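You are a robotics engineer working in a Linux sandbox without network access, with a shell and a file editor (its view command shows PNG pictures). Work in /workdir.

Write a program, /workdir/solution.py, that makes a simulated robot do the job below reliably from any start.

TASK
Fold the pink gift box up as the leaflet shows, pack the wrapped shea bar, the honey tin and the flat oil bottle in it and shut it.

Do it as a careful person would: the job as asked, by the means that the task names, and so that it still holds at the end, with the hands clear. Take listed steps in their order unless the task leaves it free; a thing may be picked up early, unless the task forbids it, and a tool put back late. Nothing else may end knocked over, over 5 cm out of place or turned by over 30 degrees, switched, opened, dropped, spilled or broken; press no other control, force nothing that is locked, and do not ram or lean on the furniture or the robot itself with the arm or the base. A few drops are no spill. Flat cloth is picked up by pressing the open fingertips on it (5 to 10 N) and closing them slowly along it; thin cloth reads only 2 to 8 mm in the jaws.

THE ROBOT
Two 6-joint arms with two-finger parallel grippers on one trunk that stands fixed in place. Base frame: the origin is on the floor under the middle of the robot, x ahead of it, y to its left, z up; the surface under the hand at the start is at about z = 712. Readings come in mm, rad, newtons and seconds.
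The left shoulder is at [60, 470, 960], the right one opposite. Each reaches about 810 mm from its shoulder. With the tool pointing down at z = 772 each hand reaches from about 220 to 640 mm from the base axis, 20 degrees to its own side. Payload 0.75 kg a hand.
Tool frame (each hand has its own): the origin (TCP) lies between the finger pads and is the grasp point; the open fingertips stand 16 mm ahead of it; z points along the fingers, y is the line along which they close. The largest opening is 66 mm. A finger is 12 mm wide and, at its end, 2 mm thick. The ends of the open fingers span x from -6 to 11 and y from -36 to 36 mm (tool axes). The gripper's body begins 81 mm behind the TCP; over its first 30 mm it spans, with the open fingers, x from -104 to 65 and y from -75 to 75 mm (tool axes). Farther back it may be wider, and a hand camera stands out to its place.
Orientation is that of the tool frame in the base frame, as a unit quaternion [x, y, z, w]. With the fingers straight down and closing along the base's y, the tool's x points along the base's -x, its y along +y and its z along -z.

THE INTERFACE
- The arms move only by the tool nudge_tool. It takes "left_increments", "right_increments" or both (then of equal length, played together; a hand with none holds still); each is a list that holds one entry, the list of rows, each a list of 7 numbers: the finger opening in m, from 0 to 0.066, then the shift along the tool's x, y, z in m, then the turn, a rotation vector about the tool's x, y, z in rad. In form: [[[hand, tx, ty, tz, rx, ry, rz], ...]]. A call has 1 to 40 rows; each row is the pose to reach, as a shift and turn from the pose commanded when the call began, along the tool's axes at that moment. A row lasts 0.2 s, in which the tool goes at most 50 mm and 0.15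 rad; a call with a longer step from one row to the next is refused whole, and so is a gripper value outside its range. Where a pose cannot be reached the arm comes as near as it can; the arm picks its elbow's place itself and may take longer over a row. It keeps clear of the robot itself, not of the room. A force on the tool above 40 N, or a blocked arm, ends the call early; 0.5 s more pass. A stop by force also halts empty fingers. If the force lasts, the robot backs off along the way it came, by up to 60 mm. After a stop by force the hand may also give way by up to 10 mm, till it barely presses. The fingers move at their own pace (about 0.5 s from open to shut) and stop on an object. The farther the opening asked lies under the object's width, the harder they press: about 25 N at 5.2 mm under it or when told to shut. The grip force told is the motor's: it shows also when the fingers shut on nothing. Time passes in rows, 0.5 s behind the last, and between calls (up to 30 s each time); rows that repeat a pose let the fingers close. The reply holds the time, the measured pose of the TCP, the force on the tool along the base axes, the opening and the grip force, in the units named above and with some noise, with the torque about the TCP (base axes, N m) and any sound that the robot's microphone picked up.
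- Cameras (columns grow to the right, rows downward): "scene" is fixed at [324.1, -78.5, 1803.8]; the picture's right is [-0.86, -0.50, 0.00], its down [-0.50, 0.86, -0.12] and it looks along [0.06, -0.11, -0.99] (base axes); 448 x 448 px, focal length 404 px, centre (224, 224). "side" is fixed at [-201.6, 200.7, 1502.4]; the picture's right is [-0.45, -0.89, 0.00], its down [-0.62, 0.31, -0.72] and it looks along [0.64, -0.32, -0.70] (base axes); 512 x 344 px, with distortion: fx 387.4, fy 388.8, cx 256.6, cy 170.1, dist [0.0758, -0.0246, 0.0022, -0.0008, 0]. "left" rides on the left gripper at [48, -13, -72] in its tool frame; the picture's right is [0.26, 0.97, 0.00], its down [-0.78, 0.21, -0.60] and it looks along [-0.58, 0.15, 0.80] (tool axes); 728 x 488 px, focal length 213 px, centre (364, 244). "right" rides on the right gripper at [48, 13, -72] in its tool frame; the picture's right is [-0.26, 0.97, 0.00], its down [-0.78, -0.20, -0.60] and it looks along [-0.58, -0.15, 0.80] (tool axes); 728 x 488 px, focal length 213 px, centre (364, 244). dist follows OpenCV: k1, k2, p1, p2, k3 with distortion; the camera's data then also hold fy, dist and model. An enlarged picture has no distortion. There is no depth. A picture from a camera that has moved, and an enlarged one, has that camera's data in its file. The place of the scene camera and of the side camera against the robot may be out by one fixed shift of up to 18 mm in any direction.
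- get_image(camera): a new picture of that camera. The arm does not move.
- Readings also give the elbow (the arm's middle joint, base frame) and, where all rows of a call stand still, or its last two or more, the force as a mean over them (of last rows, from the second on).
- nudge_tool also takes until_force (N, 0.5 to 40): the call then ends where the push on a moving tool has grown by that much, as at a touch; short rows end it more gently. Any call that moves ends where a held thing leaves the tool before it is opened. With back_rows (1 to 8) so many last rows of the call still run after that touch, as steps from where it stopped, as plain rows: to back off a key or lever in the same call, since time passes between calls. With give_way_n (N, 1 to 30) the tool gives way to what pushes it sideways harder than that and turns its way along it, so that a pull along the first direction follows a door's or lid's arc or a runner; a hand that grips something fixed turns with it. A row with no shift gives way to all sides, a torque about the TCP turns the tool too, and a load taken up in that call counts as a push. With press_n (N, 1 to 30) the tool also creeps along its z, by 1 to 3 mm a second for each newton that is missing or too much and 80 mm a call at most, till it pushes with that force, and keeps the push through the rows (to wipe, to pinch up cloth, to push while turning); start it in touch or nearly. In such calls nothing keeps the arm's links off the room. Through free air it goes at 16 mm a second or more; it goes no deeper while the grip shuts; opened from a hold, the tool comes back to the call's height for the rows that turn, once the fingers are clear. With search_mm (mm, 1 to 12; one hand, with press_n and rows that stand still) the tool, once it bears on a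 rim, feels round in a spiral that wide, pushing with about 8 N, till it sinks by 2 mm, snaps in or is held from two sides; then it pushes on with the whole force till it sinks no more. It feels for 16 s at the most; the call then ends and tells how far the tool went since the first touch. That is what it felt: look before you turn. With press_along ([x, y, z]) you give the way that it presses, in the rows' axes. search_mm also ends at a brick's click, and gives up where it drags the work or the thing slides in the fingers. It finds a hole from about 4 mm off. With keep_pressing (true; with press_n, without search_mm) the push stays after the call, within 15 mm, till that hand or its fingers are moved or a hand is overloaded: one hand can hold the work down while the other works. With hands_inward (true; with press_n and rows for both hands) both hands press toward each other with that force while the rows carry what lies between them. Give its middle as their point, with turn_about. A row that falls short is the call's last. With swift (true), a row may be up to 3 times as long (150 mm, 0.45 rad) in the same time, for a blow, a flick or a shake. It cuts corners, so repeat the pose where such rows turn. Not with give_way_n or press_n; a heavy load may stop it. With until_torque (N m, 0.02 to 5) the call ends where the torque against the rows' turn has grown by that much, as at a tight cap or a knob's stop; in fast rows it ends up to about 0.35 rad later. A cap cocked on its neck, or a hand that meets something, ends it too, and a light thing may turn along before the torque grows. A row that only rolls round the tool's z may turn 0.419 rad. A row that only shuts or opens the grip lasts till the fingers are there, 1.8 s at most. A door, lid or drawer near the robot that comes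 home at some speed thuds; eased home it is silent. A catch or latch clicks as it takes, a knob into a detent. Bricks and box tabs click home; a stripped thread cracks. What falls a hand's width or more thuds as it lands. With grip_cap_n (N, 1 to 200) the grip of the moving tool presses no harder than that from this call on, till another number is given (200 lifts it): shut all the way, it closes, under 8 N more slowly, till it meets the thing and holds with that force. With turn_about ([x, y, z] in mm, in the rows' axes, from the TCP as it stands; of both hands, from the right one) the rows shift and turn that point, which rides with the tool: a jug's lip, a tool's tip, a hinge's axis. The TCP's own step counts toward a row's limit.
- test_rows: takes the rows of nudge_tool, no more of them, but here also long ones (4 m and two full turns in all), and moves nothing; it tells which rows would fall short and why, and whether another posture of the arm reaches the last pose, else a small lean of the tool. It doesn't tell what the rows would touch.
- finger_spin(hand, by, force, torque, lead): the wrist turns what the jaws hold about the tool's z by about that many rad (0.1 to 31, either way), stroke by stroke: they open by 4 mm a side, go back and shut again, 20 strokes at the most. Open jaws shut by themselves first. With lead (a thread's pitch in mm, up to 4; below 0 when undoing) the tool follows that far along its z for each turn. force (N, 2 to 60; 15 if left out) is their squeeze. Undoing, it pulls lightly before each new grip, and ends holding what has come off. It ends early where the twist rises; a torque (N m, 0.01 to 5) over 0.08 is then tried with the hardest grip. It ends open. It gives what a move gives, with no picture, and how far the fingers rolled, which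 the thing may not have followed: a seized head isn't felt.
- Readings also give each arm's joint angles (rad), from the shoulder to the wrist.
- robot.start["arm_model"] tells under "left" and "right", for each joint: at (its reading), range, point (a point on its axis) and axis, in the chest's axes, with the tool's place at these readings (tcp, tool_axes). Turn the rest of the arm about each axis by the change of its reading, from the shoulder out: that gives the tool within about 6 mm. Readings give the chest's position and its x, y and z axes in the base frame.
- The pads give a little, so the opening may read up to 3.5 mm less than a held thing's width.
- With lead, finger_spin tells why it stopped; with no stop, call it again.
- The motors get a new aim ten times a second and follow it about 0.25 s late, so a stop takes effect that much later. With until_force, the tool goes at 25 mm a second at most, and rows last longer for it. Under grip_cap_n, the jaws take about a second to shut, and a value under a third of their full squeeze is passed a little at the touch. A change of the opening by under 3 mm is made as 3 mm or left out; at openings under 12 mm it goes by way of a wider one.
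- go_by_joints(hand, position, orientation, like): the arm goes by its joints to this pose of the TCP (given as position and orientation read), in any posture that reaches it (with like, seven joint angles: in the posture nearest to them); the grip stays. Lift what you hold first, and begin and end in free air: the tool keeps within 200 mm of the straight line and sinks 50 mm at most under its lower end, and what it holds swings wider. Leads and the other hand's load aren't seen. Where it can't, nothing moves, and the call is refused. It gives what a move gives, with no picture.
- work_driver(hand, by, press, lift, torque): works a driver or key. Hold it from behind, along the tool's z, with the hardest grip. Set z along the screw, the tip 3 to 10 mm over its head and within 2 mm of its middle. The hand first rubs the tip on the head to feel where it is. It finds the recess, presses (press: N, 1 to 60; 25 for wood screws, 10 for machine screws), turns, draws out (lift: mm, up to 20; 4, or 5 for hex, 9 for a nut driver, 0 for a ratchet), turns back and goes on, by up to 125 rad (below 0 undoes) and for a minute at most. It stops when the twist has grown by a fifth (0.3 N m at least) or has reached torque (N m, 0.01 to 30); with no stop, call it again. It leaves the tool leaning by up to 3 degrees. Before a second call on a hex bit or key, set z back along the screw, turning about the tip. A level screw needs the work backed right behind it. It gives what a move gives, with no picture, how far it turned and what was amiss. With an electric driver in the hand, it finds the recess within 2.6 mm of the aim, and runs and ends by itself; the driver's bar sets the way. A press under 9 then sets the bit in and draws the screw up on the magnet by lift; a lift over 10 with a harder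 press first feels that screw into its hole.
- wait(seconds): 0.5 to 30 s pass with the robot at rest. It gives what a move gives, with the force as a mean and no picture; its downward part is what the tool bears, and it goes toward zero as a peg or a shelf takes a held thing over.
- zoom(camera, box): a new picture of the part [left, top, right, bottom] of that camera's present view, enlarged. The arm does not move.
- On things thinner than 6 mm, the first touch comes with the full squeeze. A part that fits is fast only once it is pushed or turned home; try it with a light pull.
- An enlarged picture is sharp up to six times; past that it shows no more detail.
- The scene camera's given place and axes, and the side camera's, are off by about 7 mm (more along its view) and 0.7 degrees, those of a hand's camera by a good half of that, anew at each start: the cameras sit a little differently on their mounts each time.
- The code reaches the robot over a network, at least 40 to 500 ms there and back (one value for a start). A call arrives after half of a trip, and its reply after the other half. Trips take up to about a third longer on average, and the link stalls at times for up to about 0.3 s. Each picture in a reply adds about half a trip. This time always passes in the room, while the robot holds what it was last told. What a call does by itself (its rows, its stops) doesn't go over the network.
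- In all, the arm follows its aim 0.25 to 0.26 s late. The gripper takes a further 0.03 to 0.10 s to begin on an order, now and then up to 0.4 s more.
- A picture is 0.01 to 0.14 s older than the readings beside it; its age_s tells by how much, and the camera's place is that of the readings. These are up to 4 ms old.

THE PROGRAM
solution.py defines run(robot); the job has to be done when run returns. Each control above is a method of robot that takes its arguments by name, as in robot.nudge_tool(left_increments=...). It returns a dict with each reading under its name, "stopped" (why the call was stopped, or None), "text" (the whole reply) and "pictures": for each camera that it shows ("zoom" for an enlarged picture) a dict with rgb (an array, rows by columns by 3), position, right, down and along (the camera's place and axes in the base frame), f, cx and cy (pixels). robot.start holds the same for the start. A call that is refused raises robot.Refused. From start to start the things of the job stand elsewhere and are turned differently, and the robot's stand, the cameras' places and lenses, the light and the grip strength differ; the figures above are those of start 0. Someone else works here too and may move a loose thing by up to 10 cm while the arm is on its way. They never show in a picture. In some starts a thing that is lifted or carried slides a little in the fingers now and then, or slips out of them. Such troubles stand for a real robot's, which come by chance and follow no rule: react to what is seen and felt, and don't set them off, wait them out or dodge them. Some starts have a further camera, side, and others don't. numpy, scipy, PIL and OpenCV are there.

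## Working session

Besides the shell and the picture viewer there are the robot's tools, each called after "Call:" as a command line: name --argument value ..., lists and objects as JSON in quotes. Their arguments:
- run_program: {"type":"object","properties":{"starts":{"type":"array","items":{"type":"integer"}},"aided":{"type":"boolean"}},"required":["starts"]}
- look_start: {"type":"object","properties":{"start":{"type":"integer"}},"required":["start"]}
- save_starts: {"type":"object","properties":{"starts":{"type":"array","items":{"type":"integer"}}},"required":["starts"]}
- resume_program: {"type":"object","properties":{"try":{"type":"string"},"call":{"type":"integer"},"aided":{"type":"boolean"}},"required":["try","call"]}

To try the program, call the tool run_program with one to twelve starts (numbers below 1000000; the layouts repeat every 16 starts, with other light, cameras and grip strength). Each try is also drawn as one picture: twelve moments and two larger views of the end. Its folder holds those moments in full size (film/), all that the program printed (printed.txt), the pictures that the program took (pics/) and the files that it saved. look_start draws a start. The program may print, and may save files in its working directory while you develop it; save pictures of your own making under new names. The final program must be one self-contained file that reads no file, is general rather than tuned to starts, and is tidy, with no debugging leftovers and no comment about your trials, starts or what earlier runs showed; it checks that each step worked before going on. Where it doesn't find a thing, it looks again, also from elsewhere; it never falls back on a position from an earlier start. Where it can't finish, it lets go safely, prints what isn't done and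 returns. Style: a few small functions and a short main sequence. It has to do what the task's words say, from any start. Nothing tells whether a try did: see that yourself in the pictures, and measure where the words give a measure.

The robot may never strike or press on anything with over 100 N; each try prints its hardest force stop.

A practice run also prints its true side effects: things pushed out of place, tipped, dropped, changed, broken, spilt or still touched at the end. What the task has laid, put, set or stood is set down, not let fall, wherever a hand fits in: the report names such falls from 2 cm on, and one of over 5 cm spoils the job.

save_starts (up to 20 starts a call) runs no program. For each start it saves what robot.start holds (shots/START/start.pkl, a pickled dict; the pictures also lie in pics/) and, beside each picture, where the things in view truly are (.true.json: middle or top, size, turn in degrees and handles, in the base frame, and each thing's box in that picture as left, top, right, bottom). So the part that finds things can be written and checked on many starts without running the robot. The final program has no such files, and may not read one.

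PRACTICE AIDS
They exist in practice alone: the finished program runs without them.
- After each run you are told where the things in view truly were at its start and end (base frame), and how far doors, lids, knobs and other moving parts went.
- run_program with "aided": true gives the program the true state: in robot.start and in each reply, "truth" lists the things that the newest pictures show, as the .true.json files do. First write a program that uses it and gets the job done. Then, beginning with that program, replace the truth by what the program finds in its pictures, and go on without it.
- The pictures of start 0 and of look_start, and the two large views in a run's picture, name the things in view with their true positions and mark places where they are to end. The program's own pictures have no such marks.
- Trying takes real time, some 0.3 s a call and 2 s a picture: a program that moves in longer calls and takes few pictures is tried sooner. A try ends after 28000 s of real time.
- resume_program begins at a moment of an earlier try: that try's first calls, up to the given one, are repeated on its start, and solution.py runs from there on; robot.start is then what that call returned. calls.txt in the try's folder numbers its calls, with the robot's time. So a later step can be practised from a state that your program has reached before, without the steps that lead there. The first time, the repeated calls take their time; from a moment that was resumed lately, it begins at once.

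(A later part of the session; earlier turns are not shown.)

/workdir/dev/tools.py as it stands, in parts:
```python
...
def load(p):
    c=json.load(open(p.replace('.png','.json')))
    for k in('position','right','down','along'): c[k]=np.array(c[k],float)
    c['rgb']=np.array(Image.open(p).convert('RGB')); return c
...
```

```bash
cd /workdir; cat > dev/core.py <<'E'
import re

import cv2
import numpy as np
from scipy.ndimage import map_coordinates
from scipy.spatial.transform import Rotation

UP = np.array([0.0, 0.0, 1.0])
TIP = np.array([3.0, 0.0, 16.0])  # middle of the shut fingertips, tool frame
JOINTS = [0, 1, 3, 4, 5, 6]
DEAD_BAND = np.radians([0.22, 0.72, 0.47, 0.2, 0.2, 0.35])  # lag of each joint through friction


def unit(v):
    v = np.asarray(v, float)
    return v / np.linalg.norm(v)


def turn(rotvec):
    return cv2.Rodrigues(np.asarray(rotvec, float))[0]


def turn_of(R):
    return Rotation.from_matrix(R).as_rotvec()


def spin(axis, degrees):
    return turn(unit(axis) * np.radians(degrees))


def axes(z, y):
    z = unit(z)
    y = unit(y - z * (z @ y))
    return np.column_stack([np.cross(y, z), y, z])


def lean(azimuth, tilt, roll=0.0):
    """Tool pointing down with its wrist leaning towards an azimuth; at roll 0 the jaws close across the lean."""
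    u = spin(UP, azimuth)[:, 0]
    t = np.radians(tilt)
    return axes(-u * np.sin(t) - UP * np.cos(t), np.cross(u, UP)) @ spin(UP, roll)


class Arm:
    """One arm: its kinematics, the error of its readings and the pose it was last told."""

    def __init__(self, name, start):
        model = start["arm_model"][name]
        chest = np.array(start["chest position"], float)
        self.name = name
        self.side = 1 if name == "left" else -1
        self.rest = np.array(model["at"])[JOINTS]
        self.range = np.array(model["range"])[JOINTS]
        self.points = np.array(model["point"])[JOINTS] + chest
        self.axes = np.array([unit(model["axis"][j]) for j in JOINTS])
        self.tcp = np.array(model["tcp"]) + chest
        self.tool = Rotation.from_matrix(np.array(model["tool_axes"]).T).as_matrix()
        self.error = np.zeros(18)  # joint zeros, base shift and turn, camera shift and turn
        self.update(start)
        self.told = self.read
        self.lag = np.zeros(6)
        self.aim = (*self.pose(), 66.0)
        self.aim_q = self.q

    def update(self, reply):
        self.read = (np.array(reply[self.name + "_position"], float),
                     Rotation.from_quat(reply[self.name + "_orientation"]).as_matrix())
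        self.q = np.array(reply[self.name + "_joint angles"])[JOINTS]
        self.width = reply[self.name + "_gripper_width"]
        self.force = np.array(reply[self.name + "_force"], float)

    def chain(self, q):
        """TCP, tool axes, and a point and the direction of each joint's axis."""
        R, shift, points, directions = np.eye(3), np.zeros(3), [], []
        for point, axis, angle in zip(self.points, self.axes, q - self.rest):
            points.append(R @ point + shift)
            directions.append(R @ axis)
            step = turn(axis * angle)
            shift = shift + R @ (point - step @ point)
            R = R @ step
        return R @ self.tcp + shift, R @ self.tool, np.array(points), np.array(directions)

    def effect(self, q, point):
        """How joint angles and a shift and turn of the arm's base move a point that rides on the tool."""
        _, _, points, directions = self.chain(q)
        eye = np.eye(3)
        return np.block([[np.cross(directions, point - points).T, eye, np.cross(eye, point - points[1]).T],
                         [directions.T, 0 * eye, eye]])

    def true_chain(self, q):
        p, R, points, directions = self.chain(q + self.error[:6])
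        tilt = turn(self.error[9:12])
        return tilt @ (p - points[1]) + points[1] + self.error[6:9], tilt @ R, points, directions

    def corrected(self, read, q):
        """The true TCP and tool axes behind a reading."""
        p, R = self.chain(q)[:2]
        true_p, true_R = self.true_chain(q)[:2]
        return read[0] + true_p - p, true_R @ R.T @ read[1]

    def pose(self):
        """Where the fingertips truly are, and the tool's axes."""
        p, R = self.corrected(self.read, self.q)
        return p + R @ TIP, R

    def solve(self, tip, R, q):
        """Joint angles near q that put the fingertips there, and by how much they miss."""
        goal = tip - R @ TIP
        for _ in range(40):
            p, now, points, directions = self.true_chain(q)
            miss = np.r_[goal - p, 200 * turn_of(R @ now.T)]
            if np.linalg.norm(miss) < 0.05:
                break
            J = np.vstack([np.cross(directions, p - points).T, 200 * directions.T])
            step = np.linalg.solve(J.T @ J + 25 * np.eye(6), J.T @ miss)
            q = np.clip(q + step * min(1, 0.4 / np.abs(step).max()), *self.range.T)
        return q, np.linalg.norm(miss)

    def line(self, tip=None, R=None, grip=None, speed=30, start=None):
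        """Evenly spaced poses from the present aim (or from start) to a new one."""
        tip0, R0, grip0 = start or self.aim
        tip = tip0 if tip is None else np.array(tip, float)
        swing = np.zeros(3) if R is None else turn_of(R @ R0.T)
        rows = int(max(np.linalg.norm(tip - tip0) / speed, np.linalg.norm(swing) / min(0.11, speed / 100))) + 1
        return [(tip0 + (tip - tip0) * t, turn(swing * t) @ R0, grip0 if grip is None else grip)
                for t in np.arange(1, rows + 1) / rows]

    def commands(self, path):
        """The poses to tell the motors so that the fingertips follow a path in spite of errors and friction."""
        q, lag, out = self.aim_q, self.lag, []
        for tip, R, grip in path:
            new, miss = self.solve(tip, R, q)
            if miss > 3:
                print("REACH", self.name, tip, miss, new)
            lag = np.clip(lag + (new - q) / np.radians(0.15), -1, 1)
            q = new
            out.append((*self.chain(q + lag * DEAD_BAND)[:2], grip, q, lag))
        return out


class Rig:
    """Both arms and the cameras."""

    def __init__(self, robot):
        self.robot = robot
        self.left, self.right = Arm("left", robot.start), Arm("right", robot.start)
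        self.arms = (self.left, self.right)

    def call(self, tool, **arguments):
        reply = getattr(self.robot, tool)(**arguments)
        if "left_position" in reply:
            for arm in self.arms:
                arm.update(reply)
        return reply

    def play(self, paths, **options):
        """Runs the arms along their paths together; returns why they were stopped, if they were."""
        count = max(len(path) for path in paths.values())
        paths = {arm: path + path[-1:] * (count - len(path)) for arm, path in paths.items()}
        for first in range(0, count, 40):
            plans = {arm: arm.commands(path[first:first + 40]) for arm, path in paths.items()}
            for arm, plan in plans.items():
                p0, R0 = arm.told
                options[arm.name + "_increments"] = [[
                    [float(np.clip(grip, 0, 66)) / 1000, *((p - p0) @ R0 / 1000).tolist(), *turn_of(R0.T @ R).tolist()]
                    for p, R, grip, _, _ in plan]]
            reply = self.call("nudge_tool", **options)
            stopped = reply["stopped"]
            for arm, plan in plans.items():
                arm.told, (arm.aim_q, arm.lag) = plan[-1][:2], plan[-1][3:]
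                arm.aim = paths[arm][first + len(plan) - 1]
                if stopped:
                    arm.told, arm.aim_q, arm.lag = arm.read, arm.q, np.zeros(6)
                    arm.aim = (*arm.pose(), arm.aim[2])
            self.after(paths, reply)
            if stopped:
                return stopped

    def after(self, paths, reply):
        pass

    def move(self, arm, tip=None, R=None, grip=None, speed=30, hold=0, **options):
        path = arm.line(tip, R, grip, speed)
        return self.play({arm: path + path[-1:] * hold}, **options)
E
cat > dev/harness.py <<'E'

# ---------------------------------------------------------------- development harness
import builtins,pickle,glob,copy
np.set_printoptions(precision=1, suppress=True, linewidth=220)
_LOG=open('log.txt','w')
def print(*a,**k): builtins.print(*a,**k,file=_LOG,flush=True)
SHORT={'left side':'LS','right side':'RS','left front ear':'LFE','right front ear':'RFE','left back ear':'LBE','right back ear':'RBE','front wall':'FW','wall top':'WT','inner wall':'IW','back wall':'BW','lid':'LID','lid flap':'FLAP','left lid wing':'LW','right lid wing':'RW'}
class DevRig(Rig):
    def __init__(s,robot):
        s.n=0; s.states={}; s.truth=robot.start.get('truth'); s.cams={k:{a:b for a,b in c.items() if a!='rgb'}|{'shape':c['rgb'].shape} for k,c in robot.start['pictures'].items()}; s.clock=0; s.seen={}
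        Rig.__init__(s,robot); s.note()
    def call(s,tool,**k):
        r=Rig.call(s,tool,**k); s.n+=1
        if 'truth' in r: s.truth=r['truth']; s.note()
        s.clock=r.get('clock',s.clock)
        m=[l for l in r['text'].split('\n') if re.search('sound|heard|click|thud|microphone',l)]
        if m: print('   SOUND',m)
        if tool!='nudge_tool': s.save()
        return r
    def note(s):
        s.now={x['name']:x for x in s.truth or []}; s.seen.update(s.now)
    def save(s):
        d={k:v for k,v in s.__dict__.items() if k not in('robot','states')}
        d['arms']=None; d['left']=s.left.__dict__; d['right']=s.right.__dict__
        if 'box' in d and hasattr(d['box'],'__dict__'): d['box']=d['box'].__dict__
        with open('states.pkl','ab') as f: pickle.dump(d,f)
    def tr(s):
        d=s.now; b=d.get('pink gift box')
        return '%s %s'%('(%d %d %d y%d t%d)'%(*b['centre'],b['yaw'],b['tilt']) if b else '',' '.join('%s=%d'%(v,d['pink gift box '+k]['now']) for k,v in SHORT.items() if 'pink gift box '+k in d and abs(d['pink gift box '+k]['now'])>.5))
    def after(s,paths,r):
        for a in paths:
            p,R=a.pose(); b=s.seen.get('pink gift box')
            loc=(p-[*b['centre'][:2],712])@spin(UP,b['yaw']) if b else p
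            e=(p-a.aim[0])@spin(UP,b['yaw']) if b else p-a.aim[0]
            print(s.n,a.name[0].upper(),'%.0fs'%s.clock,loc,'e',e,'F',np.round(a.force).astype(int),'w',a.width,s.tr(),(r['stopped'] or '')[:90])
        s.save()
    def look(s,cam,pt,half):
        c=s.cams[cam]; d=np.array(pt,float)-c['position']; z=d@c['along']; u=c['cx']+c['f']*(d@c['right'])/z; v=c['cy']+c['f']*(d@c['down'])/z
        H,W=c['shape'][:2]; hv=half*H/W; u=np.clip(u,half,W-half); v=np.clip(v,hv,H-hv)
        r=s.call('zoom',camera=cam,box=[int(u-half),int(v-hv),int(u+half),int(v+hv)]); print(s.n,'look',cam,s.tr()); return r['pictures']['zoom']
    def B(s,x,y,z=0):
        b=s.seen['pink gift box']; return np.array([*b['centre'][:2],712.])+spin(UP,b['yaw'])@[x,y,z]
def resume(robot,run,call):
    f=open('/workdir/runs/%s/states.pkl'%run,'rb')
    while True:
        d=pickle.load(f)
        if d['n']==call: break
    g=DevRig.__new__(DevRig); g.__dict__.update(d); g.robot=robot
    for h in('left','right'):
        a=Arm.__new__(Arm); a.__dict__.update(d[h]); setattr(g,h,a)
    if isinstance(d.get('box'),dict): g.box=Box.__new__(Box); g.box.__dict__.update(d['box'])
    g.arms=(g.left,g.right); g.save(); return g
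def known15(g):
    for a,x in((g.left,[0.63,0.01,-0.34,-3.23,1.98,-1.86,4.74,-2.04,-5.14,-0.09,0.2,0.09,3.97,-4.29,2.1,0.04,0.51,-0.06]),(g.right,[0.13,-0.37,-0.15,0.32,-0.71,-0.64,0.31,0.99,2.5,0.1,-0.03,-0.03,-0.54,-3.56,2.64,0.14,0.73,0.01])):
        a.error=np.r_[np.radians(x[:6]),x[12:15],np.radians(x[15:18]),x[6:9],np.radians(x[9:12])]; a.aim=(*a.pose(),66.)
E
cat > dev/b.sh <<'E'
#!/bin/sh
# build solution.py from the library, the harness and an experiment on stdin
cd /workdir; cat dev/core.py $(ls dev/more*.py 2>/dev/null) dev/harness.py - > solution.py; python3 -m py_compile solution.py
E
cat > dev/l.sh <<'E'
#!/bin/sh
# log of the newest try
d=$(ls -td /workdir/runs/*/ | head -1); echo $d; tail -n ${1:-60} $d/log.txt | cut -c1-${2:-190}
E
chmod +x dev/*.sh; dev/b.sh <<'E'
def run(robot):
    g=DevRig(robot); known15(g); L,R=g.arms; B=g.B
    RL=lean(100,35); RR=lean(-110,30)
    g.move(R,[280,-200,850],RR,0)
    g.move(L,B(0,-30,40),RL,0)
    g.move(L,B(0,-30,8))
    g.move(L,B(0,-30,-6))
    g.move(R,B(148,15,30))
    g.move(R,B(148,15,1),speed=10)
    g.look('scene',[380,-90,713],70)
    for x,z in((140,1),(135,1),(132,1),(129,1),(129,5),(129,10),(127,15),(122,20),(115,25),(105,30),(95,33),(85,35),(100,35),(120,35),(75,35),(120,35),(60,30),(120,35)):
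        g.move(R,B(x,15,z),speed=10)
    g.call('wait',seconds=10)
    g.look('side',[380,-90,713],70)
E
```

```text
(no output)
```

Call:
run_program --starts '[15]' --aided true

```text
start 15: the program ran to its end; ended at 54 s after 27 calls; force stops 0; side effects: kit box is still touched; picture: runs/007_start15/film.png
truly, at the start (base frame, mm): pink gift box middle [432.0, -93.0, 713.0], turned 178.0 degrees; wrapped shea bar middle [586.0, 116.0, 722.0], turned -154.0 degrees; pink gift box inside top [432.0, -94.0, 715.0], turned 178.0 degrees; honey tin middle [274.0, 125.0, 722.0], turned -2.0 degrees; flat oil bottle middle [470.0, 131.0, 721.0], turned 162.0 degrees; pink gift box right side middle [321.0, -88.0, 713.0], turned to 0.0 degrees (shut 90.0, open 0.0); pink gift box right front ear middle [325.0, 9.0, 713.0], turned to -0.0 degrees (shut 90.0, open 0.0); pink gift box right back ear middle [317.0, -183.0, 713.0], turned to 0.0 degrees (shut 90.0, open 0.0); pink gift box front wall middle [436.0, 3.0, 713.0], turned to -0.0 degrees (shut 90.0, open 0.0); pink gift box back wall middle [428.0, -188.0, 713.0], turned to -0.0 degrees (shut 90.0, open 0.0); pink gift box wall top middle [437.0, 30.0, 713.0], turned to -0.0 degrees (shut 90.0, open 0.0); pink gift box inner wall middle [438.0, 57.0, 713.0], turned to 0.0 degrees (shut 90.0, open 0.0); pink gift box right lid wing middle [324.0, -278.0, 713.0], turned to 0.0 degrees (shut 90.0, open 0.0); pink gift box left side middle [542.0, -97.0, 713.0], turned to 0.0 degrees (shut 90.0, open 0.0); blue dish middle [396.0, 270.0, 719.0], turned 0.0 degrees; pink gift box lid middle [424.0, -279.0, 713.0], turned to -0.0 degrees (shut 90.0, open 0.0)
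truly, at the end (base frame, mm): pink gift box middle [439.0, -102.0, 713.0], turned 178.0 degrees; wrapped shea bar middle [586.0, 116.0, 722.0], turned -154.0 degrees; pink gift box inside top [439.0, -104.0, 715.0], turned 178.0 degrees; honey tin middle [274.0, 125.0, 722.0], turned -2.0 degrees; flat oil bottle middle [470.0, 131.0, 721.0], turned 162.0 degrees; pink gift box right side middle [328.0, -98.0, 713.0], turned to 0.0 degrees (shut 90.0, open 0.0); pink gift box front wall middle [443.0, -7.0, 714.0], turned to 0.0 degrees (shut 90.0, open 0.0); pink gift box wall top middle [444.0, 21.0, 714.0], turned to -0.0 degrees (shut 90.0, open 0.0); pink gift box right back ear middle [325.0, -193.0, 714.0], turned to 0.0 degrees (shut 90.0, open 0.0); pink gift box inner wall middle [445.0, 48.0, 714.0], turned to -0.0 degrees (shut 90.0, open 0.0); pink gift box left side middle [549.0, -107.0, 714.0], turned to 0.1 degrees (shut 90.0, open 0.0); pink gift box right front ear middle [333.0, 0.0, 714.0], turned to 0.0 degrees (shut 90.0, open 0.0); pink gift box left front ear middle [553.0, -10.0, 714.0], turned to 0.0 degrees (shut 90.0, open 0.0); pink gift box back wall middle [435.0, -198.0, 713.0], turned to 0.0 degrees (shut 90.0, open 0.0); pink gift box left back ear middle [545.0, -202.0, 714.0], turned to 0.0 degrees (shut 90.0, open 0.0); pink gift box right lid wing middle [331.0, -287.0, 714.0], turned to 0.0 degrees (shut 90.0, open 0.0)
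truly, parts that move: pink gift box right side turns from 90 (shut) to 0 (open) degrees: 0 at the start, 0 to 0.2 on the way, 0 at the end; pink gift box right front ear turns from 90 (shut) to 0 (open) degrees: -0 at the start, -0 to -0 on the way, 0 at the end; pink gift box right back ear turns from 90 (shut) to 0 (open) degrees: 0 at the start, 0 to 0 on the way, 0 at the end; pink gift box front wall turns from 90 (shut) to 0 (open) degrees: -0 at the start, -0 to -0 on the way, 0 at the end; pink gift box back wall turns from 90 (shut) to 0 (open) degrees: -0 at the start, -0 to -0 on the way, 0 at the end; pink gift box wall top turns from 90 (shut) to 0 (open) degrees: -0 at the start, -0 to -0 on the way, -0 at the end; pink gift box inner wall turns from 90 (shut) to 0 (open) degrees: 0 at the start, 0 to 0 on the way, -0 at the end; pink gift box right lid wing turns from 90 (shut) to 0 (open) degrees: 0 at the start, 0 to 0 on the way, 0 at the end
```

```bash
/workdir/dev/l.sh
```

```text
/workdir/runs/007_start15/
1 R 3s [148.2 111.  140.9] e [ 0.  -1.3  2.9] F [ 2  2 -1] w 0.0 (432 -93 713 y178 t0)  
2 L 7s [  1.5 -31.2  34.7] e [ 1.5 -1.2 -5.3] F [-3  5  1] w 0.0 (432 -93 713 y178 t0)  
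3 L 8s [ -0.4 -31.    7.7] e [-0.4  0.  -0.3] F [-4  5  5] w 0.0 (432 -94 714 y178 t0)  
4 L 10s [ -0.  -30.3   7.1] e [-5.8  5.4 13.1] F [-5  6 12] w 0.0 (437 -100 713 y177 t0)  
5 R 12s [146.2  12.6  31.1] e [-1.9 -1.4  1.1] F [-1 -2  2] w 0.0 (437 -101 713 y177 t0)  
6 R 14s [147.6  10.7   5.6] e [-0.4 -4.3  4.6] F [-5 -8 12] w 0.0 (437 -101 713 y177 t0)  
7 look scene (437 -101 713 y177 t0) 
8 R 16s [147.5  10.5   5.5] e [ 7.5 -4.5  4.5] F [-10 -11  18] w 0.0 (437 -101 713 y177 t0)  
9 R 17s [145.2   8.4   5.6] e [10.2 -6.6  4.6] F [-13 -11  20] w 0.0 (437 -101 713 y177 t0)  
10 R 18s [143.4   6.9   5.4] e [11.4 -8.1  4.4] F [-12  -9  19] w 0.0 (437 -101 713 y177 t0)  
11 R 19s [141.9   6.1   5.3] e [12.9 -8.9  4.3] F [-12  -9  19] w 0.0 (437 -101 713 y177 t0)  
12 R 21s [134.2   6.3   6.6] e [ 3.9 -5.5  1.6] F [-2  2  0] w 0.0 (438 -102 713 y178 t0)  
13 R 22s [129.6  14.4  10.8] e [-0.4 -0.6  0.8] F [ 1  1 -3] w 0.0 (439 -102 713 y178 t0)  
14 R 23s [126.3  13.8  16. ] e [-0.7 -1.2  1. ] F [ 0  0 -1] w 0.0 (439 -102 713 y178 t0)  
15 R 25s [120.1  13.9  22. ] e [-1.9 -1.1  2. ] F [ 0  0 -1] w 0.0 (439 -102 713 y178 t0)  
16 R 26s [114.7  12.9  27.7] e [-0.3 -2.1  2.7] F [ 0  0 -2] w 0.0 (439 -102 713 y178 t0)  
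17 R 28s [104.1  13.1  32.8] e [-0.9 -1.9  2.8] F [ 0  0 -1] w 0.0 (439 -102 713 y178 t0)  
18 R 29s [94.7 12.5 36.7] e [-0.3 -2.5  3.7] F [-1 -1  0] w 0.0 (439 -102 713 y178 t0)  
19 R 30s [85.2 13.9 35.6] e [ 0.2 -1.1  0.6] F [-3 -2  2] w 0.0 (439 -102 713 y178 t0)  
20 R 32s [100.5  14.5  36. ] e [ 0.5 -0.5  1. ] F [ 2  3 -2] w 0.0 (439 -102 713 y178 t0)  
21 R 33s [118.8  15.   35.7] e [-1.2  0.   0.7] F [ 3  1 -2] w 0.0 (439 -102 713 y178 t0)  
22 R 35s [76.5 13.8 35.3] e [ 1.5 -1.2  0.3] F [-3 -2  1] w 0.0 (439 -102 713 y178 t0)  
23 R 37s [119.3  14.5  34.4] e [-0.7 -0.5 -0.6] F [ 3  2 -2] w 0.0 (439 -102 713 y178 t0)  
24 R 40s [61.  13.1 29.1] e [ 1.  -1.9 -0.9] F [-2 -2  1] w 0.0 (439 -102 713 y178 t0)  
25 R 42s [119.6  15.   35.7] e [-0.4 -0.   0.7] F [ 2  2 -2] w 0.0 (439 -102 713 y178 t0)  
27 look side (439 -102 713 y178 t0) 
```

```bash
cd /workdir; cat > dev/off.py <<'E'
# offline access to the library and to saved states
import sys,os,pickle,glob,builtins
os.chdir('/tmp')
src=''.join(open(f).read() for f in ['/workdir/dev/core.py']+sorted(glob.glob('/workdir/dev/more*.py'))+['/workdir/dev/harness.py'])
exec(src.replace("def print(*a,**k): builtins.print(*a,**k,file=_LOG,flush=True)",""))
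os.chdir('/workdir')
def states(run):
    f=open('/workdir/runs/%s/states.pkl'%run,'rb');out=[]
    while True:
        try: d=pickle.load(f)
        except EOFError: return out
        for h in('left','right'):
            a=Arm.__new__(Arm); a.__dict__.update(d[h]); d[h]=a
        out.append(d)
def start(s): return pickle.load(open(f'/workdir/shots/{s}/start.pkl','rb'))
E
python3 - <<'E'
exec(open('/workdir/dev/off.py').read())
np.set_printoptions(precision=2)
from scipy.optimize import least_squares
rows=[]
for d in states('007_start15'):
    for h in('left','right'):
        a=d[h]; e=a.error; a.error=e*0
        qc,_=a.solve(a.told[0]+a.told[1]@TIP,a.told[1],a.q); qm,_=a.solve(a.read[0]+a.read[1]@TIP,a.read[1],a.q)
        J=a.effect(qm,a.read[0])[:,:6]; rows.append((J,qc-qm,a.force))
def res(k): return np.concatenate([-np.linalg.solve(J.T,np.exp(k)*1000*dq)[:3]-F for J,dq,F in rows]+[.3*(k-np.log([100,265,227,78,37,10]))])
o=least_squares(res,np.log([100,265,227,78,37,10]));print(np.exp(o.x),np.std(o.fun))
for J,dq,F in rows[4:24]: print(np.degrees(dq),F,-np.linalg.solve(J.T,np.exp(o.x)*1000*dq)[:3])
E
```

```text
[ 39.81 208.19  42.07   0.18  72.32   2.13] 2.614990850733524
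[-0.08  0.51  0.1   1.16 -0.75 -1.39] [-3.7  5.   5.2] [-1.17  2.34  5.28]
[-0.19 -0.16  0.22 -0.9  -0.26  0.75] [ 1.8  0.8 -0.4] [ 1.81  1.42 -0.87]
[ 0.09  1.33  0.68  0.62 -0.67 -1.22] [-4.6  6.5 12.2] [-6.09  8.22 11.46]
[-0.18 -0.15  0.21 -0.92 -0.26  0.78] [ 1.9  2.4 -0.8] [ 1.75  1.28 -0.74]
[ 0.05  1.22  0.86  0.65 -0.56 -1.35] [-5.   6.1 13.3] [-5.    6.69 10.36]
[ 0.14  0.74 -0.15  0.45  0.18 -0.3 ] [-1.3 -1.7  1.9] [-2.55 -3.58  9.  ]
[ 0.1   1.18  0.85  0.27 -0.48 -0.97] [-4.1  6.5 13.8] [-4.97  6.63  9.88]
[-0.38  1.23 -0.18  0.3   0.48 -0.23] [-5.4 -7.8 12.3] [-4.29 -3.75 15.89]
[ 0.1   1.18  0.85  0.27 -0.48 -0.97] [-4.1  6.5 13.8] [-4.97  6.63  9.88]
[-0.38  1.23 -0.18  0.3   0.48 -0.23] [-5.4 -7.8 12.3] [-4.29 -3.75 15.89]
[ 0.1   1.15  0.91  0.3  -0.5  -1.01] [-3.9  5.7 11.8] [-4.42  6.05  9.64]
[-1.37  1.51 -0.73  1.34  0.29 -1.43] [-10.3 -11.4  17.6] [-7.45 -5.14 19.4 ]
[ 0.07  1.15  0.94  0.59 -0.48 -1.26] [-3.5  6.4 11. ] [-4.39  5.87  9.61]
[-1.74  1.45 -0.72  1.06  0.03 -0.97] [-13.1 -11.   19.6] [-8.15 -5.12 17.9 ]
[ 0.06  1.14  0.98  0.61 -0.49 -1.3 ] [-3.7  4.8 11.8] [-4.11  5.56  9.47]
[-1.89  1.34 -0.65  0.81 -0.18 -0.74] [-11.8  -8.6  18.8] [-8.06 -4.84 16.05]
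[ 0.06  1.12  1.01  0.64 -0.5  -1.33] [-4.4  5.2 12.1] [-3.84  5.24  9.34]
[-2.18  1.34 -0.77 -1.03 -0.18  0.92] [-12.5  -9.2  18.7] [-9.39 -5.24 15.22]
[ 0.06  1.02  1.18  0.65 -0.46 -1.33] [-1.6  3.9  9.9] [-2.5   3.64  8.34]
[-1.01 -0.67  0.31 -0.16 -0.25  0.24] [-1.8  2.3 -0.2] [ 1.06  4.19 -8.33]
```

```bash
cd /workdir; dev/b.sh <<'E'
def run(robot):
    g=DevRig(robot); known15(g); L,R=g.arms; B=g.B
    rng=np.random.default_rng(0); out=[]
    g.move(L,[300,330,950])
    for Rr,pt in ((lean(-110,30),[250,-120,712]),(lean(-90,5),[260,-250,712]),(lean(-150,45),[600,-250,712])):
        g.move(R,np.add(pt,[0,0,120]),Rr,0)
        g.move(R,np.add(pt,[0,0,12]))
        for z in (8,6,4,2,0,-2,-4,-7,-10,-14): g.move(R,np.add(pt,[0,0,z]),hold=2)
        for d in ([4,0,-14],[8,0,-14],[0,0,-14],[-8,0,-14],[0,0,-14],[0,8,-14],[0,0,-14],[0,-8,-14],[0,0,-14],[0,0,-8],[0,0,-4],[0,0,0],[0,0,4],[0,0,10]): g.move(R,np.add(pt,d),hold=2)
        g.move(R,np.add(pt,[0,0,120]))
E
```

```text
(no output)
```

Call:
run_program --starts '[15]'

```text
start 15: the program ran to its end; ended at 137 s after 82 calls; force stops 0; side effects: none; picture: runs/008_start15/film.png
truly, at the start (base frame, mm): pink gift box middle [432.0, -93.0, 713.0], turned 178.0 degrees; wrapped shea bar middle [586.0, 116.0, 722.0], turned -154.0 degrees; pink gift box inside top [432.0, -94.0, 715.0], turned 178.0 degrees; honey tin middle [274.0, 125.0, 722.0], turned -2.0 degrees; flat oil bottle middle [470.0, 131.0, 721.0], turned 162.0 degrees; pink gift box right side middle [321.0, -88.0, 713.0], turned to 0.0 degrees (shut 90.0, open 0.0); pink gift box right front ear middle [325.0, 9.0, 713.0], turned to -0.0 degrees (shut 90.0, open 0.0); pink gift box right back ear middle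 [317.0, -183.0, 713.0], turned to 0.0 degrees (shut 90.0, open 0.0); pink gift box front wall middle [436.0, 3.0, 713.0], turned to -0.0 degrees (shut 90.0, open 0.0); pink gift box back wall middle [428.0, -188.0, 713.0], turned to -0.0 degrees (shut 90.0, open 0.0); pink gift box wall top middle [437.0, 30.0, 713.0], turned to -0.0 degrees (shut 90.0, open 0.0); pink gift box inner wall middle [438.0, 57.0, 713.0], turned to 0.0 degrees (shut 90.0, open 0.0); pink gift box right lid wing middle [324.0, -278.0, 713.0], turned to 0.0 degrees (shut 90.0, open 0.0); pink gift box left side middle [542.0, -97.0, 713.0], turned to 0.0 degrees (shut 90.0, open 0.0); blue dish middle [396.0, 270.0, 719.0], turned 0.0 degrees; pink gift box lid middle [424.0, -279.0, 713.0], turned to -0.0 degrees (shut 90.0, open 0.0)
truly, at the end (base frame, mm): pink gift box middle [432.0, -93.0, 713.0], turned 178.0 degrees; wrapped shea bar middle [586.0, 116.0, 722.0], turned -154.0 degrees; pink gift box inside top [432.0, -94.0, 715.0], turned 178.0 degrees; honey tin middle [274.0, 125.0, 722.0], turned -2.0 degrees; flat oil bottle middle [470.0, 131.0, 721.0], turned 162.0 degrees; pink gift box left lid wing middle [524.0, -286.0, 713.0], turned to 0.0 degrees (shut 90.0, open 0.0); pink gift box left back ear middle [538.0, -192.0, 713.0], turned to 0.0 degrees (shut 90.0, open 0.0); beeswax candle middle [296.0, 385.0, 732.0], turned 0.0 degrees; pink gift box left side middle [542.0, -97.0, 713.0], turned to 0.0 degrees (shut 90.0, open 0.0); pink gift box lid middle [424.0, -279.0, 713.0], turned to -0.0 degrees (shut 90.0, open 0.0); pink gift box back wall middle [428.0, -188.0, 713.0], turned to -0.0 degrees (shut 90.0, open 0.0); pink gift box lid flap middle [421.0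, -365.0, 713.0], turned to 0.0 degrees (shut 90.0, open 0.0); blue dish middle [396.0, 270.0, 719.0], turned 0.0 degrees; red candle cup middle [296.0, 465.0, 727.0], turned 0.0 degrees; white bowl middle [456.0, 400.0, 744.0], turned 0.0 degrees; pink gift box left front ear middle [546.0, 0.0, 713.0], turned to -0.0 degrees (shut 90.0, open 0.0)
truly, parts that move: pink gift box right side turns from 90 (shut) to 0 (open) degrees: 0 at the start, 0 to 0 on the way, 0 at the end; pink gift box right front ear turns from 90 (shut) to 0 (open) degrees: -0 at the start, -0 to -0 on the way, -0 at the end; pink gift box right back ear turns from 90 (shut) to 0 (open) degrees: 0 at the start, 0 to 0 on the way, 0 at the end; pink gift box front wall turns from 90 (shut) to 0 (open) degrees: -0 at the start, -0 to -0 on the way, -0 at the end; pink gift box back wall turns from 90 (shut) to 0 (open) degrees: -0 at the start, -0 to -0 on the way, -0 at the end; pink gift box wall top turns from 90 (shut) to 0 (open) degrees: -0 at the start, -0 to -0 on the way, -0 at the end; pink gift box inner wall turns from 90 (shut) to 0 (open) degrees: 0 at the start, 0 to 0 on the way, 0 at the end; pink gift box right lid wing turns from 90 (shut) to 0 (open) degrees: 0 at the start, 0 to 0 on the way, 0 at the end
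```

```bash
cd /workdir; python3 - <<'E'
exec(open('/workdir/dev/off.py').read())
np.set_printoptions(precision=2)
S=states('008_start15');T=[]
for d in S:
    a=d['right'];p=a.pose()[0]; a.error=a.error*0
    qc,_=a.solve(a.told[0]+a.told[1]@TIP,a.told[1],a.q); qm,_=a.solve(a.read[0]+a.read[1]@TIP,a.read[1],a.q)
    J=a.effect(qm,a.read[0])[:,:6]; tau=-J[:3].T@a.force/1000
    T.append((np.degrees(qc-qm),tau))
    if 2<d['n']<29 or 57<d['n']<68: print(d['n'],np.round(p-[0,0,712],1),np.round(a.aim[0]-p,1),np.degrees(qc-qm),tau[:3],a.force)
E
```

```text
3 [ 250.6 -121.7   58.7] [ -0.6   1.7 -46.7] [ -0.34  10.2   -1.51  45.79   6.61 -46.52] [-0.22 -0.2  -0.42] [-0.9 -0.5 -0.1]
4 [ 250.8 -122.9   55.4] [ -0.8   2.9 -47.4] [ -0.32  10.48  -1.69  43.     7.26 -43.84] [-0.14  0.5   0.57] [0.1 0.9 0.9]
5 [ 250.7 -123.2   55.3] [ -0.7   3.2 -49.3] [ -0.32  10.9   -1.82  43.24   7.54 -44.09] [-0.21  0.26  0.05] [-0.6  0.   0.8]
6 [ 250.6 -123.3   55.1] [ -0.6   3.3 -51.1] [ -0.33  11.28  -1.93  43.27   7.82 -44.14] [0.07 0.68 0.7 ] [0.6 0.7 1.3]
7 [ 250.5 -123.4   54.9] [ -0.5   3.4 -52.9] [ -0.34  11.67  -2.04  43.49   8.11 -44.38] [ 0.02  0.06 -0.07] [-0.1 -0.3  0.3]
8 [ 250.5 -123.5   54.9] [ -0.5   3.5 -54.9] [ -0.34  12.09  -2.13  44.47   8.42 -45.34] [0.27 0.82 0.7 ] [0.9 0.2 1.8]
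9 [ 250.4 -123.6   54.8] [ -0.4   3.6 -56.8] [ -0.35  12.5   -2.24  44.75   8.71 -45.64] [-0.03 -0.05 -0.05] [-0.1  0.  -0.1]
10 [ 250.3 -123.7   54.7] [ -0.3   3.7 -58.7] [ -0.35  12.91  -2.36  45.     9.   -45.92] [0.11 0.26 0.06] [ 0.1 -0.4  0.8]
11 [ 250.3 -123.8   54.6] [ -0.3   3.8 -61.6] [ -0.35  13.51  -2.52  45.53   9.42 -46.46] [-0.13 -0.08 -0.34] [-0.7 -0.6  0.2]
12 [ 250.1 -123.9   54.5] [ -0.1   3.9 -64.5] [ -0.32  14.12  -2.66  47.1    9.81 -47.97] [-0.49  0.46  0.25] [-1.1  0.6  1.2]
13 [ 250.1 -123.9   54.4] [ -0.1   3.9 -68.4] [ -0.33  14.93  -2.87  47.74  10.39 -48.65] [-0.14  0.51  0.31] [-0.3  0.2  1.3]
14 [ 251.1 -125.5   54. ] [  2.9   5.5 -68. ] [ -0.54  15.05  -3.3   50.93   9.56 -51.59] [-0.19  0.33 -0.29] [-1.1 -1.   1.5]
15 [ 254.  -127.1   53.6] [  4.    7.1 -67.6] [ -0.49  15.07  -3.58  53.75   8.92 -54.3 ] [-0.29  0.11 -0.67] [-1.7 -1.5  1.3]
16 [ 246.  -126.7   56.1] [  4.    6.7 -70.1] [ -0.13  14.61  -2.64  53.23  10.43 -54.12] [0.27 0.07 1.24] [ 2.3  2.8 -1.5]
17 [ 238.9 -125.3   58.5] [  3.1   5.3 -72.5] [ -0.05  14.75  -2.44  51.76  11.3  -52.77] [0.31 0.12 1.17] [ 2.2  2.5 -1.2]
18 [ 248.1 -125.9   58.1] [  1.9   5.9 -72.1] [ -0.47  15.5   -3.5   51.09  10.16 -51.75] [-0.34  0.04 -0.98] [-2.2 -2.2  1.5]
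19 [ 245.8 -118.4   54.5] [  4.2   6.4 -68.5] [ -0.36  15.1   -3.6   53.84   9.72 -54.68] [-0.09  0.04 -0.62] [-1.1 -1.6  1. ]
20 [ 247.2 -125.1   56.9] [  2.8   5.1 -70.9] [ -0.41  14.21  -2.43  52.01  10.15 -52.98] [ 0.01 -0.3   0.85] [ 1.5  2.7 -2.2]
21 [ 246.  -133.    57.4] [  4.    5.  -71.4] [ -0.61  14.68  -2.58  46.14  10.67 -47.17] [0.01 0.55 1.29] [1.4 2.5 0.1]
22 [ 245.9 -126.2   52.9] [  4.1   6.2 -66.9] [ -0.16  15.03  -3.49  46.79   9.79 -47.47] [-0.07 -0.01 -0.88] [-1.4 -2.2  1.2]
23 [ 246.8 -125.9   61.4] [  3.2   5.9 -69.4] [ -0.21  13.96  -2.33  58.06   9.53 -59.04] [-0.05 -0.25  0.77] [ 1.2  2.5 -1.9]
24 [ 246.6 -125.6   65.5] [  3.4   5.6 -69.5] [ -0.34  13.92  -2.14  66.02   9.15 -66.94] [ 0.16 -0.29  0.55] [ 1.4  1.7 -1.7]
25 [ 246.9 -125.3   70.5] [  3.1   5.3 -70.5] [ -0.17  14.    -2.03  72.51   8.24 -73.09] [ 0.24 -0.03  1.01] [ 2.   2.4 -1.4]
26 [ 246.5 -125.8   73.8] [  3.5   5.8 -69.8] [ -0.19  13.9   -1.88  81.44   7.52 -82.18] [ 0.13 -0.59 -0.16] [ 0.6  0.4 -1.8]
27 [ 246.  -125.8   79.5] [  4.    5.8 -69.5] [ -0.26  13.77  -1.62  91.7    6.23 -92.49] [ 0.26 -0.49  0.04] [ 1.1  0.6 -1.7]
28 [ 243.6 -121.9  188.3] [  6.4   1.9 -68.3] [ -0.32   9.55   3.79  12.81 -14.7  -13.55] [-0.12 -0.72 -0.26] [ 0.3  1.2 -2. ]
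58 [ 597.7 -250.    73.8] [  2.3  -0.  -65.8] [ -0.4   10.6   -2.97  42.47   4.73 -42.97] [-0.14  0.38  0.28] [0.1 0.3 0.6]
59 [ 597.4 -250.4   72.2] [  2.6   0.4 -66.2] [ -0.46  10.76  -3.25  39.36   5.02 -40.05] [-0.1   0.75  0.26] [-0.7 -0.1  1.5]
60 [ 596.8 -250.8   69.7] [  3.2   0.8 -65.7] [ -0.36  10.78  -3.4   38.85   4.91 -39.39] [0.1  1.17 0.74] [ 0.2 -0.1  2. ]
61 [ 596.7 -251.4   67.2] [  3.3   1.4 -65.2] [ -0.38  10.81  -3.56  36.74   5.19 -37.48] [-0.3   1.02  0.68] [0.1 0.6 1.7]
62 [ 596.5 -251.3   65.9] [  3.5   1.3 -65.9] [ -0.38  10.95  -3.67  36.27   5.26 -36.92] [0.33 0.87 0.89] [1.5 0.  1.1]
63 [ 596.3 -251.4   63.5] [  3.7   1.4 -65.5] [ -0.39  10.95  -3.79  34.39   5.35 -35.14] [0.29 1.11 0.78] [ 0.6 -0.3  1.8]
64 [ 596.1 -251.6   62.4] [  3.9   1.6 -66.4] [ -0.36  11.14  -3.96  34.01   5.4  -34.63] [-0.43  0.58  0.27] [-0.5  0.6  1.1]
65 [ 594.8 -251.9   56.9] [  5.2   1.9 -63.9] [ -0.37  10.99  -4.12  33.23   5.52 -33.87] [-0.29  0.35 -0.2 ] [-1.6 -0.1  1.1]
66 [ 594.3 -252.1   53.7] [  5.7   2.1 -63.7] [ -0.35  11.07  -4.37  31.14   5.55 -31.76] [-0.14  0.45  0.17] [-0.4  0.1  0.9]
67 [ 594.1 -252.9   49.8] [  5.9   2.9 -63.8] [ -0.25  11.19  -4.63  29.23   5.57 -29.77] [-0.69  0.51  0.12] [-1.   0.9  1.1]
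```

```bash
cd /workdir; python3 - <<'E'
s=open('dev/harness.py').read()
s=s.replace("""m=[l for l in r['text'].split('\\n') if re.search('sound|heard|click|thud|microphone',l)]
        if m: print('   SOUND',m)""","""m=[l for l in r['text'].split('\\n') if not re.match('clock|left_|right_|chest |(left|right) joints allow|[0-9.]+ times|stopped in|$',l)]
        if m: print('   TEXT',m)""")
open('dev/harness.py','w').write(s)
E
dev/b.sh <<'E'
def run(robot):
    g=DevRig(robot); known15(g); L,R=g.arms; B=g.B
    g.move(L,[300,330,950])
    def test(a,path):
        p0,R0=a.told
        g.call('test_rows',**{a.name+'_increments':[[[0.,*((p-p0)@R0/1000).tolist(),*turn_of(R0.T@RR).tolist()] for p,RR in path]]})
    for z in (730,760,800,840,880):
        Rr=lean(180,0); print('z',z); test(R,[(np.array([x,-150,z]),Rr) for x in range(330,130,-10)])
    Rr=lean(-110,30); test(R,[(np.array([250,-120,z])-Rr@TIP,Rr) for z in range(830,700,-10)])
    for Rr,pt in ((lean(-110,30),[550,-60,712]),(lean(-90,5),[280,-400,712])):
        g.move(R,np.add(pt,[0,0,120]),Rr,0)
        g.move(R,np.add(pt,[0,0,12]))
        for z in (8,6,4,2,0,-2,-4,-7,-10,-14): g.move(R,np.add(pt,[0,0,z]),hold=2)
        for d in ([4,0,-14],[8,0,-14],[0,0,-14],[-8,0,-14],[0,0,-14],[0,8,-14],[0,0,-14],[0,-8,-14],[0,0,-14],[0,0,-8],[0,0,-4],[0,0,0],[0,0,4],[0,0,10]): g.move(R,np.add(pt,d),hold=2)
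        g.move(R,np.add(pt,[0,0,120]))
    p,Q=R.read
    g.call('go_by_joints',hand='right',position=(p+[0,0,20]).tolist(),orientation=Rotation.from_matrix(Q).as_quat().tolist())
    print(R.read[0]-p)
    g.call('go_by_joints',hand='right',position=(p+[0,0,20]).tolist(),orientation=Rotation.from_matrix(Q).as_quat().tolist())
    print(R.read[0]-p)
E
```

```text
(no output)
```

Call:
run_program --starts '[15]'

```text
start 15: the program crashed; ended at 80 s after 51 calls; force stops 8, the hardest at 65 N; side effects: none; picture: runs/009_start15/film.png
truly, at the start (base frame, mm): pink gift box middle [432.0, -93.0, 713.0], turned 178.0 degrees; wrapped shea bar middle [586.0, 116.0, 722.0], turned -154.0 degrees; pink gift box inside top [432.0, -94.0, 715.0], turned 178.0 degrees; honey tin middle [274.0, 125.0, 722.0], turned -2.0 degrees; flat oil bottle middle [470.0, 131.0, 721.0], turned 162.0 degrees; pink gift box right side middle [321.0, -88.0, 713.0], turned to 0.0 degrees (shut 90.0, open 0.0); pink gift box right front ear middle [325.0, 9.0, 713.0], turned to -0.0 degrees (shut 90.0, open 0.0); pink gift box right back ear middle [317.0, -183.0, 713.0], turned to 0.0 degrees (shut 90.0, open 0.0); pink gift box front wall middle [436.0, 3.0, 713.0], turned to -0.0 degrees (shut 90.0, open 0.0); pink gift box back wall middle [428.0, -188.0, 713.0], turned to -0.0 degrees (shut 90.0, open 0.0); pink gift box wall top middle [437.0, 30.0, 713.0], turned to -0.0 degrees (shut 90.0, open 0.0); pink gift box inner wall middle [438.0, 57.0, 713.0], turned to 0.0 degrees (shut 90.0, open 0.0); pink gift box right lid wing middle [324.0, -278.0, 713.0], turned to 0.0 degrees (shut 90.0, open 0.0); pink gift box left side middle [542.0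, -97.0, 713.0], turned to 0.0 degrees (shut 90.0, open 0.0); blue dish middle [396.0, 270.0, 719.0], turned 0.0 degrees; pink gift box lid middle [424.0, -279.0, 713.0], turned to -0.0 degrees (shut 90.0, open 0.0)
truly, at the end (base frame, mm): pink gift box middle [431.0, -90.0, 714.0], turned 177.0 degrees; wrapped shea bar middle [586.0, 116.0, 722.0], turned -154.0 degrees; pink gift box inside top [431.0, -92.0, 715.0], turned 177.0 degrees; honey tin middle [274.0, 125.0, 722.0], turned -2.0 degrees; flat oil bottle middle [470.0, 131.0, 721.0], turned 162.0 degrees; pink gift box right lid wing middle [323.0, -275.0, 713.0], turned to -0.0 degrees (shut 90.0, open 0.0); pink gift box lid flap middle [419.0, -362.0, 714.0], turned to -0.0 degrees (shut 90.0, open 0.0); pink gift box lid middle [423.0, -276.0, 714.0], turned to 0.0 degrees (shut 90.0, open 0.0); pink gift box right back ear middle [317.0, -180.0, 714.0], turned to 0.1 degrees (shut 90.0, open 0.0); beeswax candle middle [296.0, 385.0, 732.0], turned 0.0 degrees; pink gift box back wall middle [427.0, -186.0, 714.0], turned to -0.0 degrees (shut 90.0, open 0.0); pink gift box left lid wing middle [523.0, -284.0, 714.0], turned to 0.0 degrees (shut 90.0, open 0.0); blue dish middle [396.0, 270.0, 719.0], turned 0.0 degrees; red candle cup middle [296.0, 465.0, 727.0], turned 0.0 degrees; white bowl middle [456.0, 400.0, 744.0], turned 0.0 degrees; pink gift box right side middle [321.0, -85.0, 714.0], turned to 0.0 degrees (shut 90.0, open 0.0)
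truly, parts that move: pink gift box right side turns from 90 (shut) to 0 (open) degrees: 0 at the start, 0 to 0 on the way, 0 at the end; pink gift box right front ear turns from 90 (shut) to 0 (open) degrees: -0 at the start, -0 to 0.1 on the way, 0.1 at the end; pink gift box right back ear turns from 90 (shut) to 0 (open) degrees: 0 at the start, 0 to 0.1 on the way, 0.1 at the end; pink gift box front wall turns from 90 (shut) to 0 (open) degrees: -0 at the start, -0 to 0.1 on the way, 0 at the end; pink gift box back wall turns from 90 (shut) to 0 (open) degrees: -0 at the start, -0 to -0 on the way, -0 at the end; pink gift box wall top turns from 90 (shut) to 0 (open) degrees: -0 at the start, -0 to -0 on the way, -0 at the end; pink gift box inner wall turns from 90 (shut) to 0 (open) degrees: 0 at the start, 0 to 0 on the way, -0 at the end; pink gift box right lid wing turns from 90 (shut) to 0 (open) degrees: 0 at the start, 0 to 0 on the way, -0 at the end
Traceback (most recent call last):
  File "solution.py", line 253, in run
    for d in ([4,0,-14],[8,0,-14],[0,0,-14],[-8,0,-14],[0,0,-14],[0,8,-14],[0,0,-14],[0,-8,-14],[0,0,-14],[0,0,-8],[0,0,-4],[0,0,0],[0,0,4],[0,0,10]): g.move(R,np.add(pt,d),hold=2)
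                                                                                                                                                       ~~~~~~^^^^^^^^^^^^^^^^^^^^^^^
  File "solution.py", line 184, in move
    return self.play({arm: path + path[-1:] * hold}, **options)
           ~~~~~~~~~^^^^^^^^^^^^^^^^^^^^^^^^^^^^^^^^^^^^^^^^^^^
  File "solution.py", line 167, in play
    reply = self.call("nudge_tool", **options)
  File "solution.py", line 197, in call
    r=Rig.call(s,tool,**k); s.n+=1
  File "solution.py", line 150, in call
    reply = getattr(self.robot, tool)(**arguments)
Refused: row 1 steps farther than a row can; nothing moved
```

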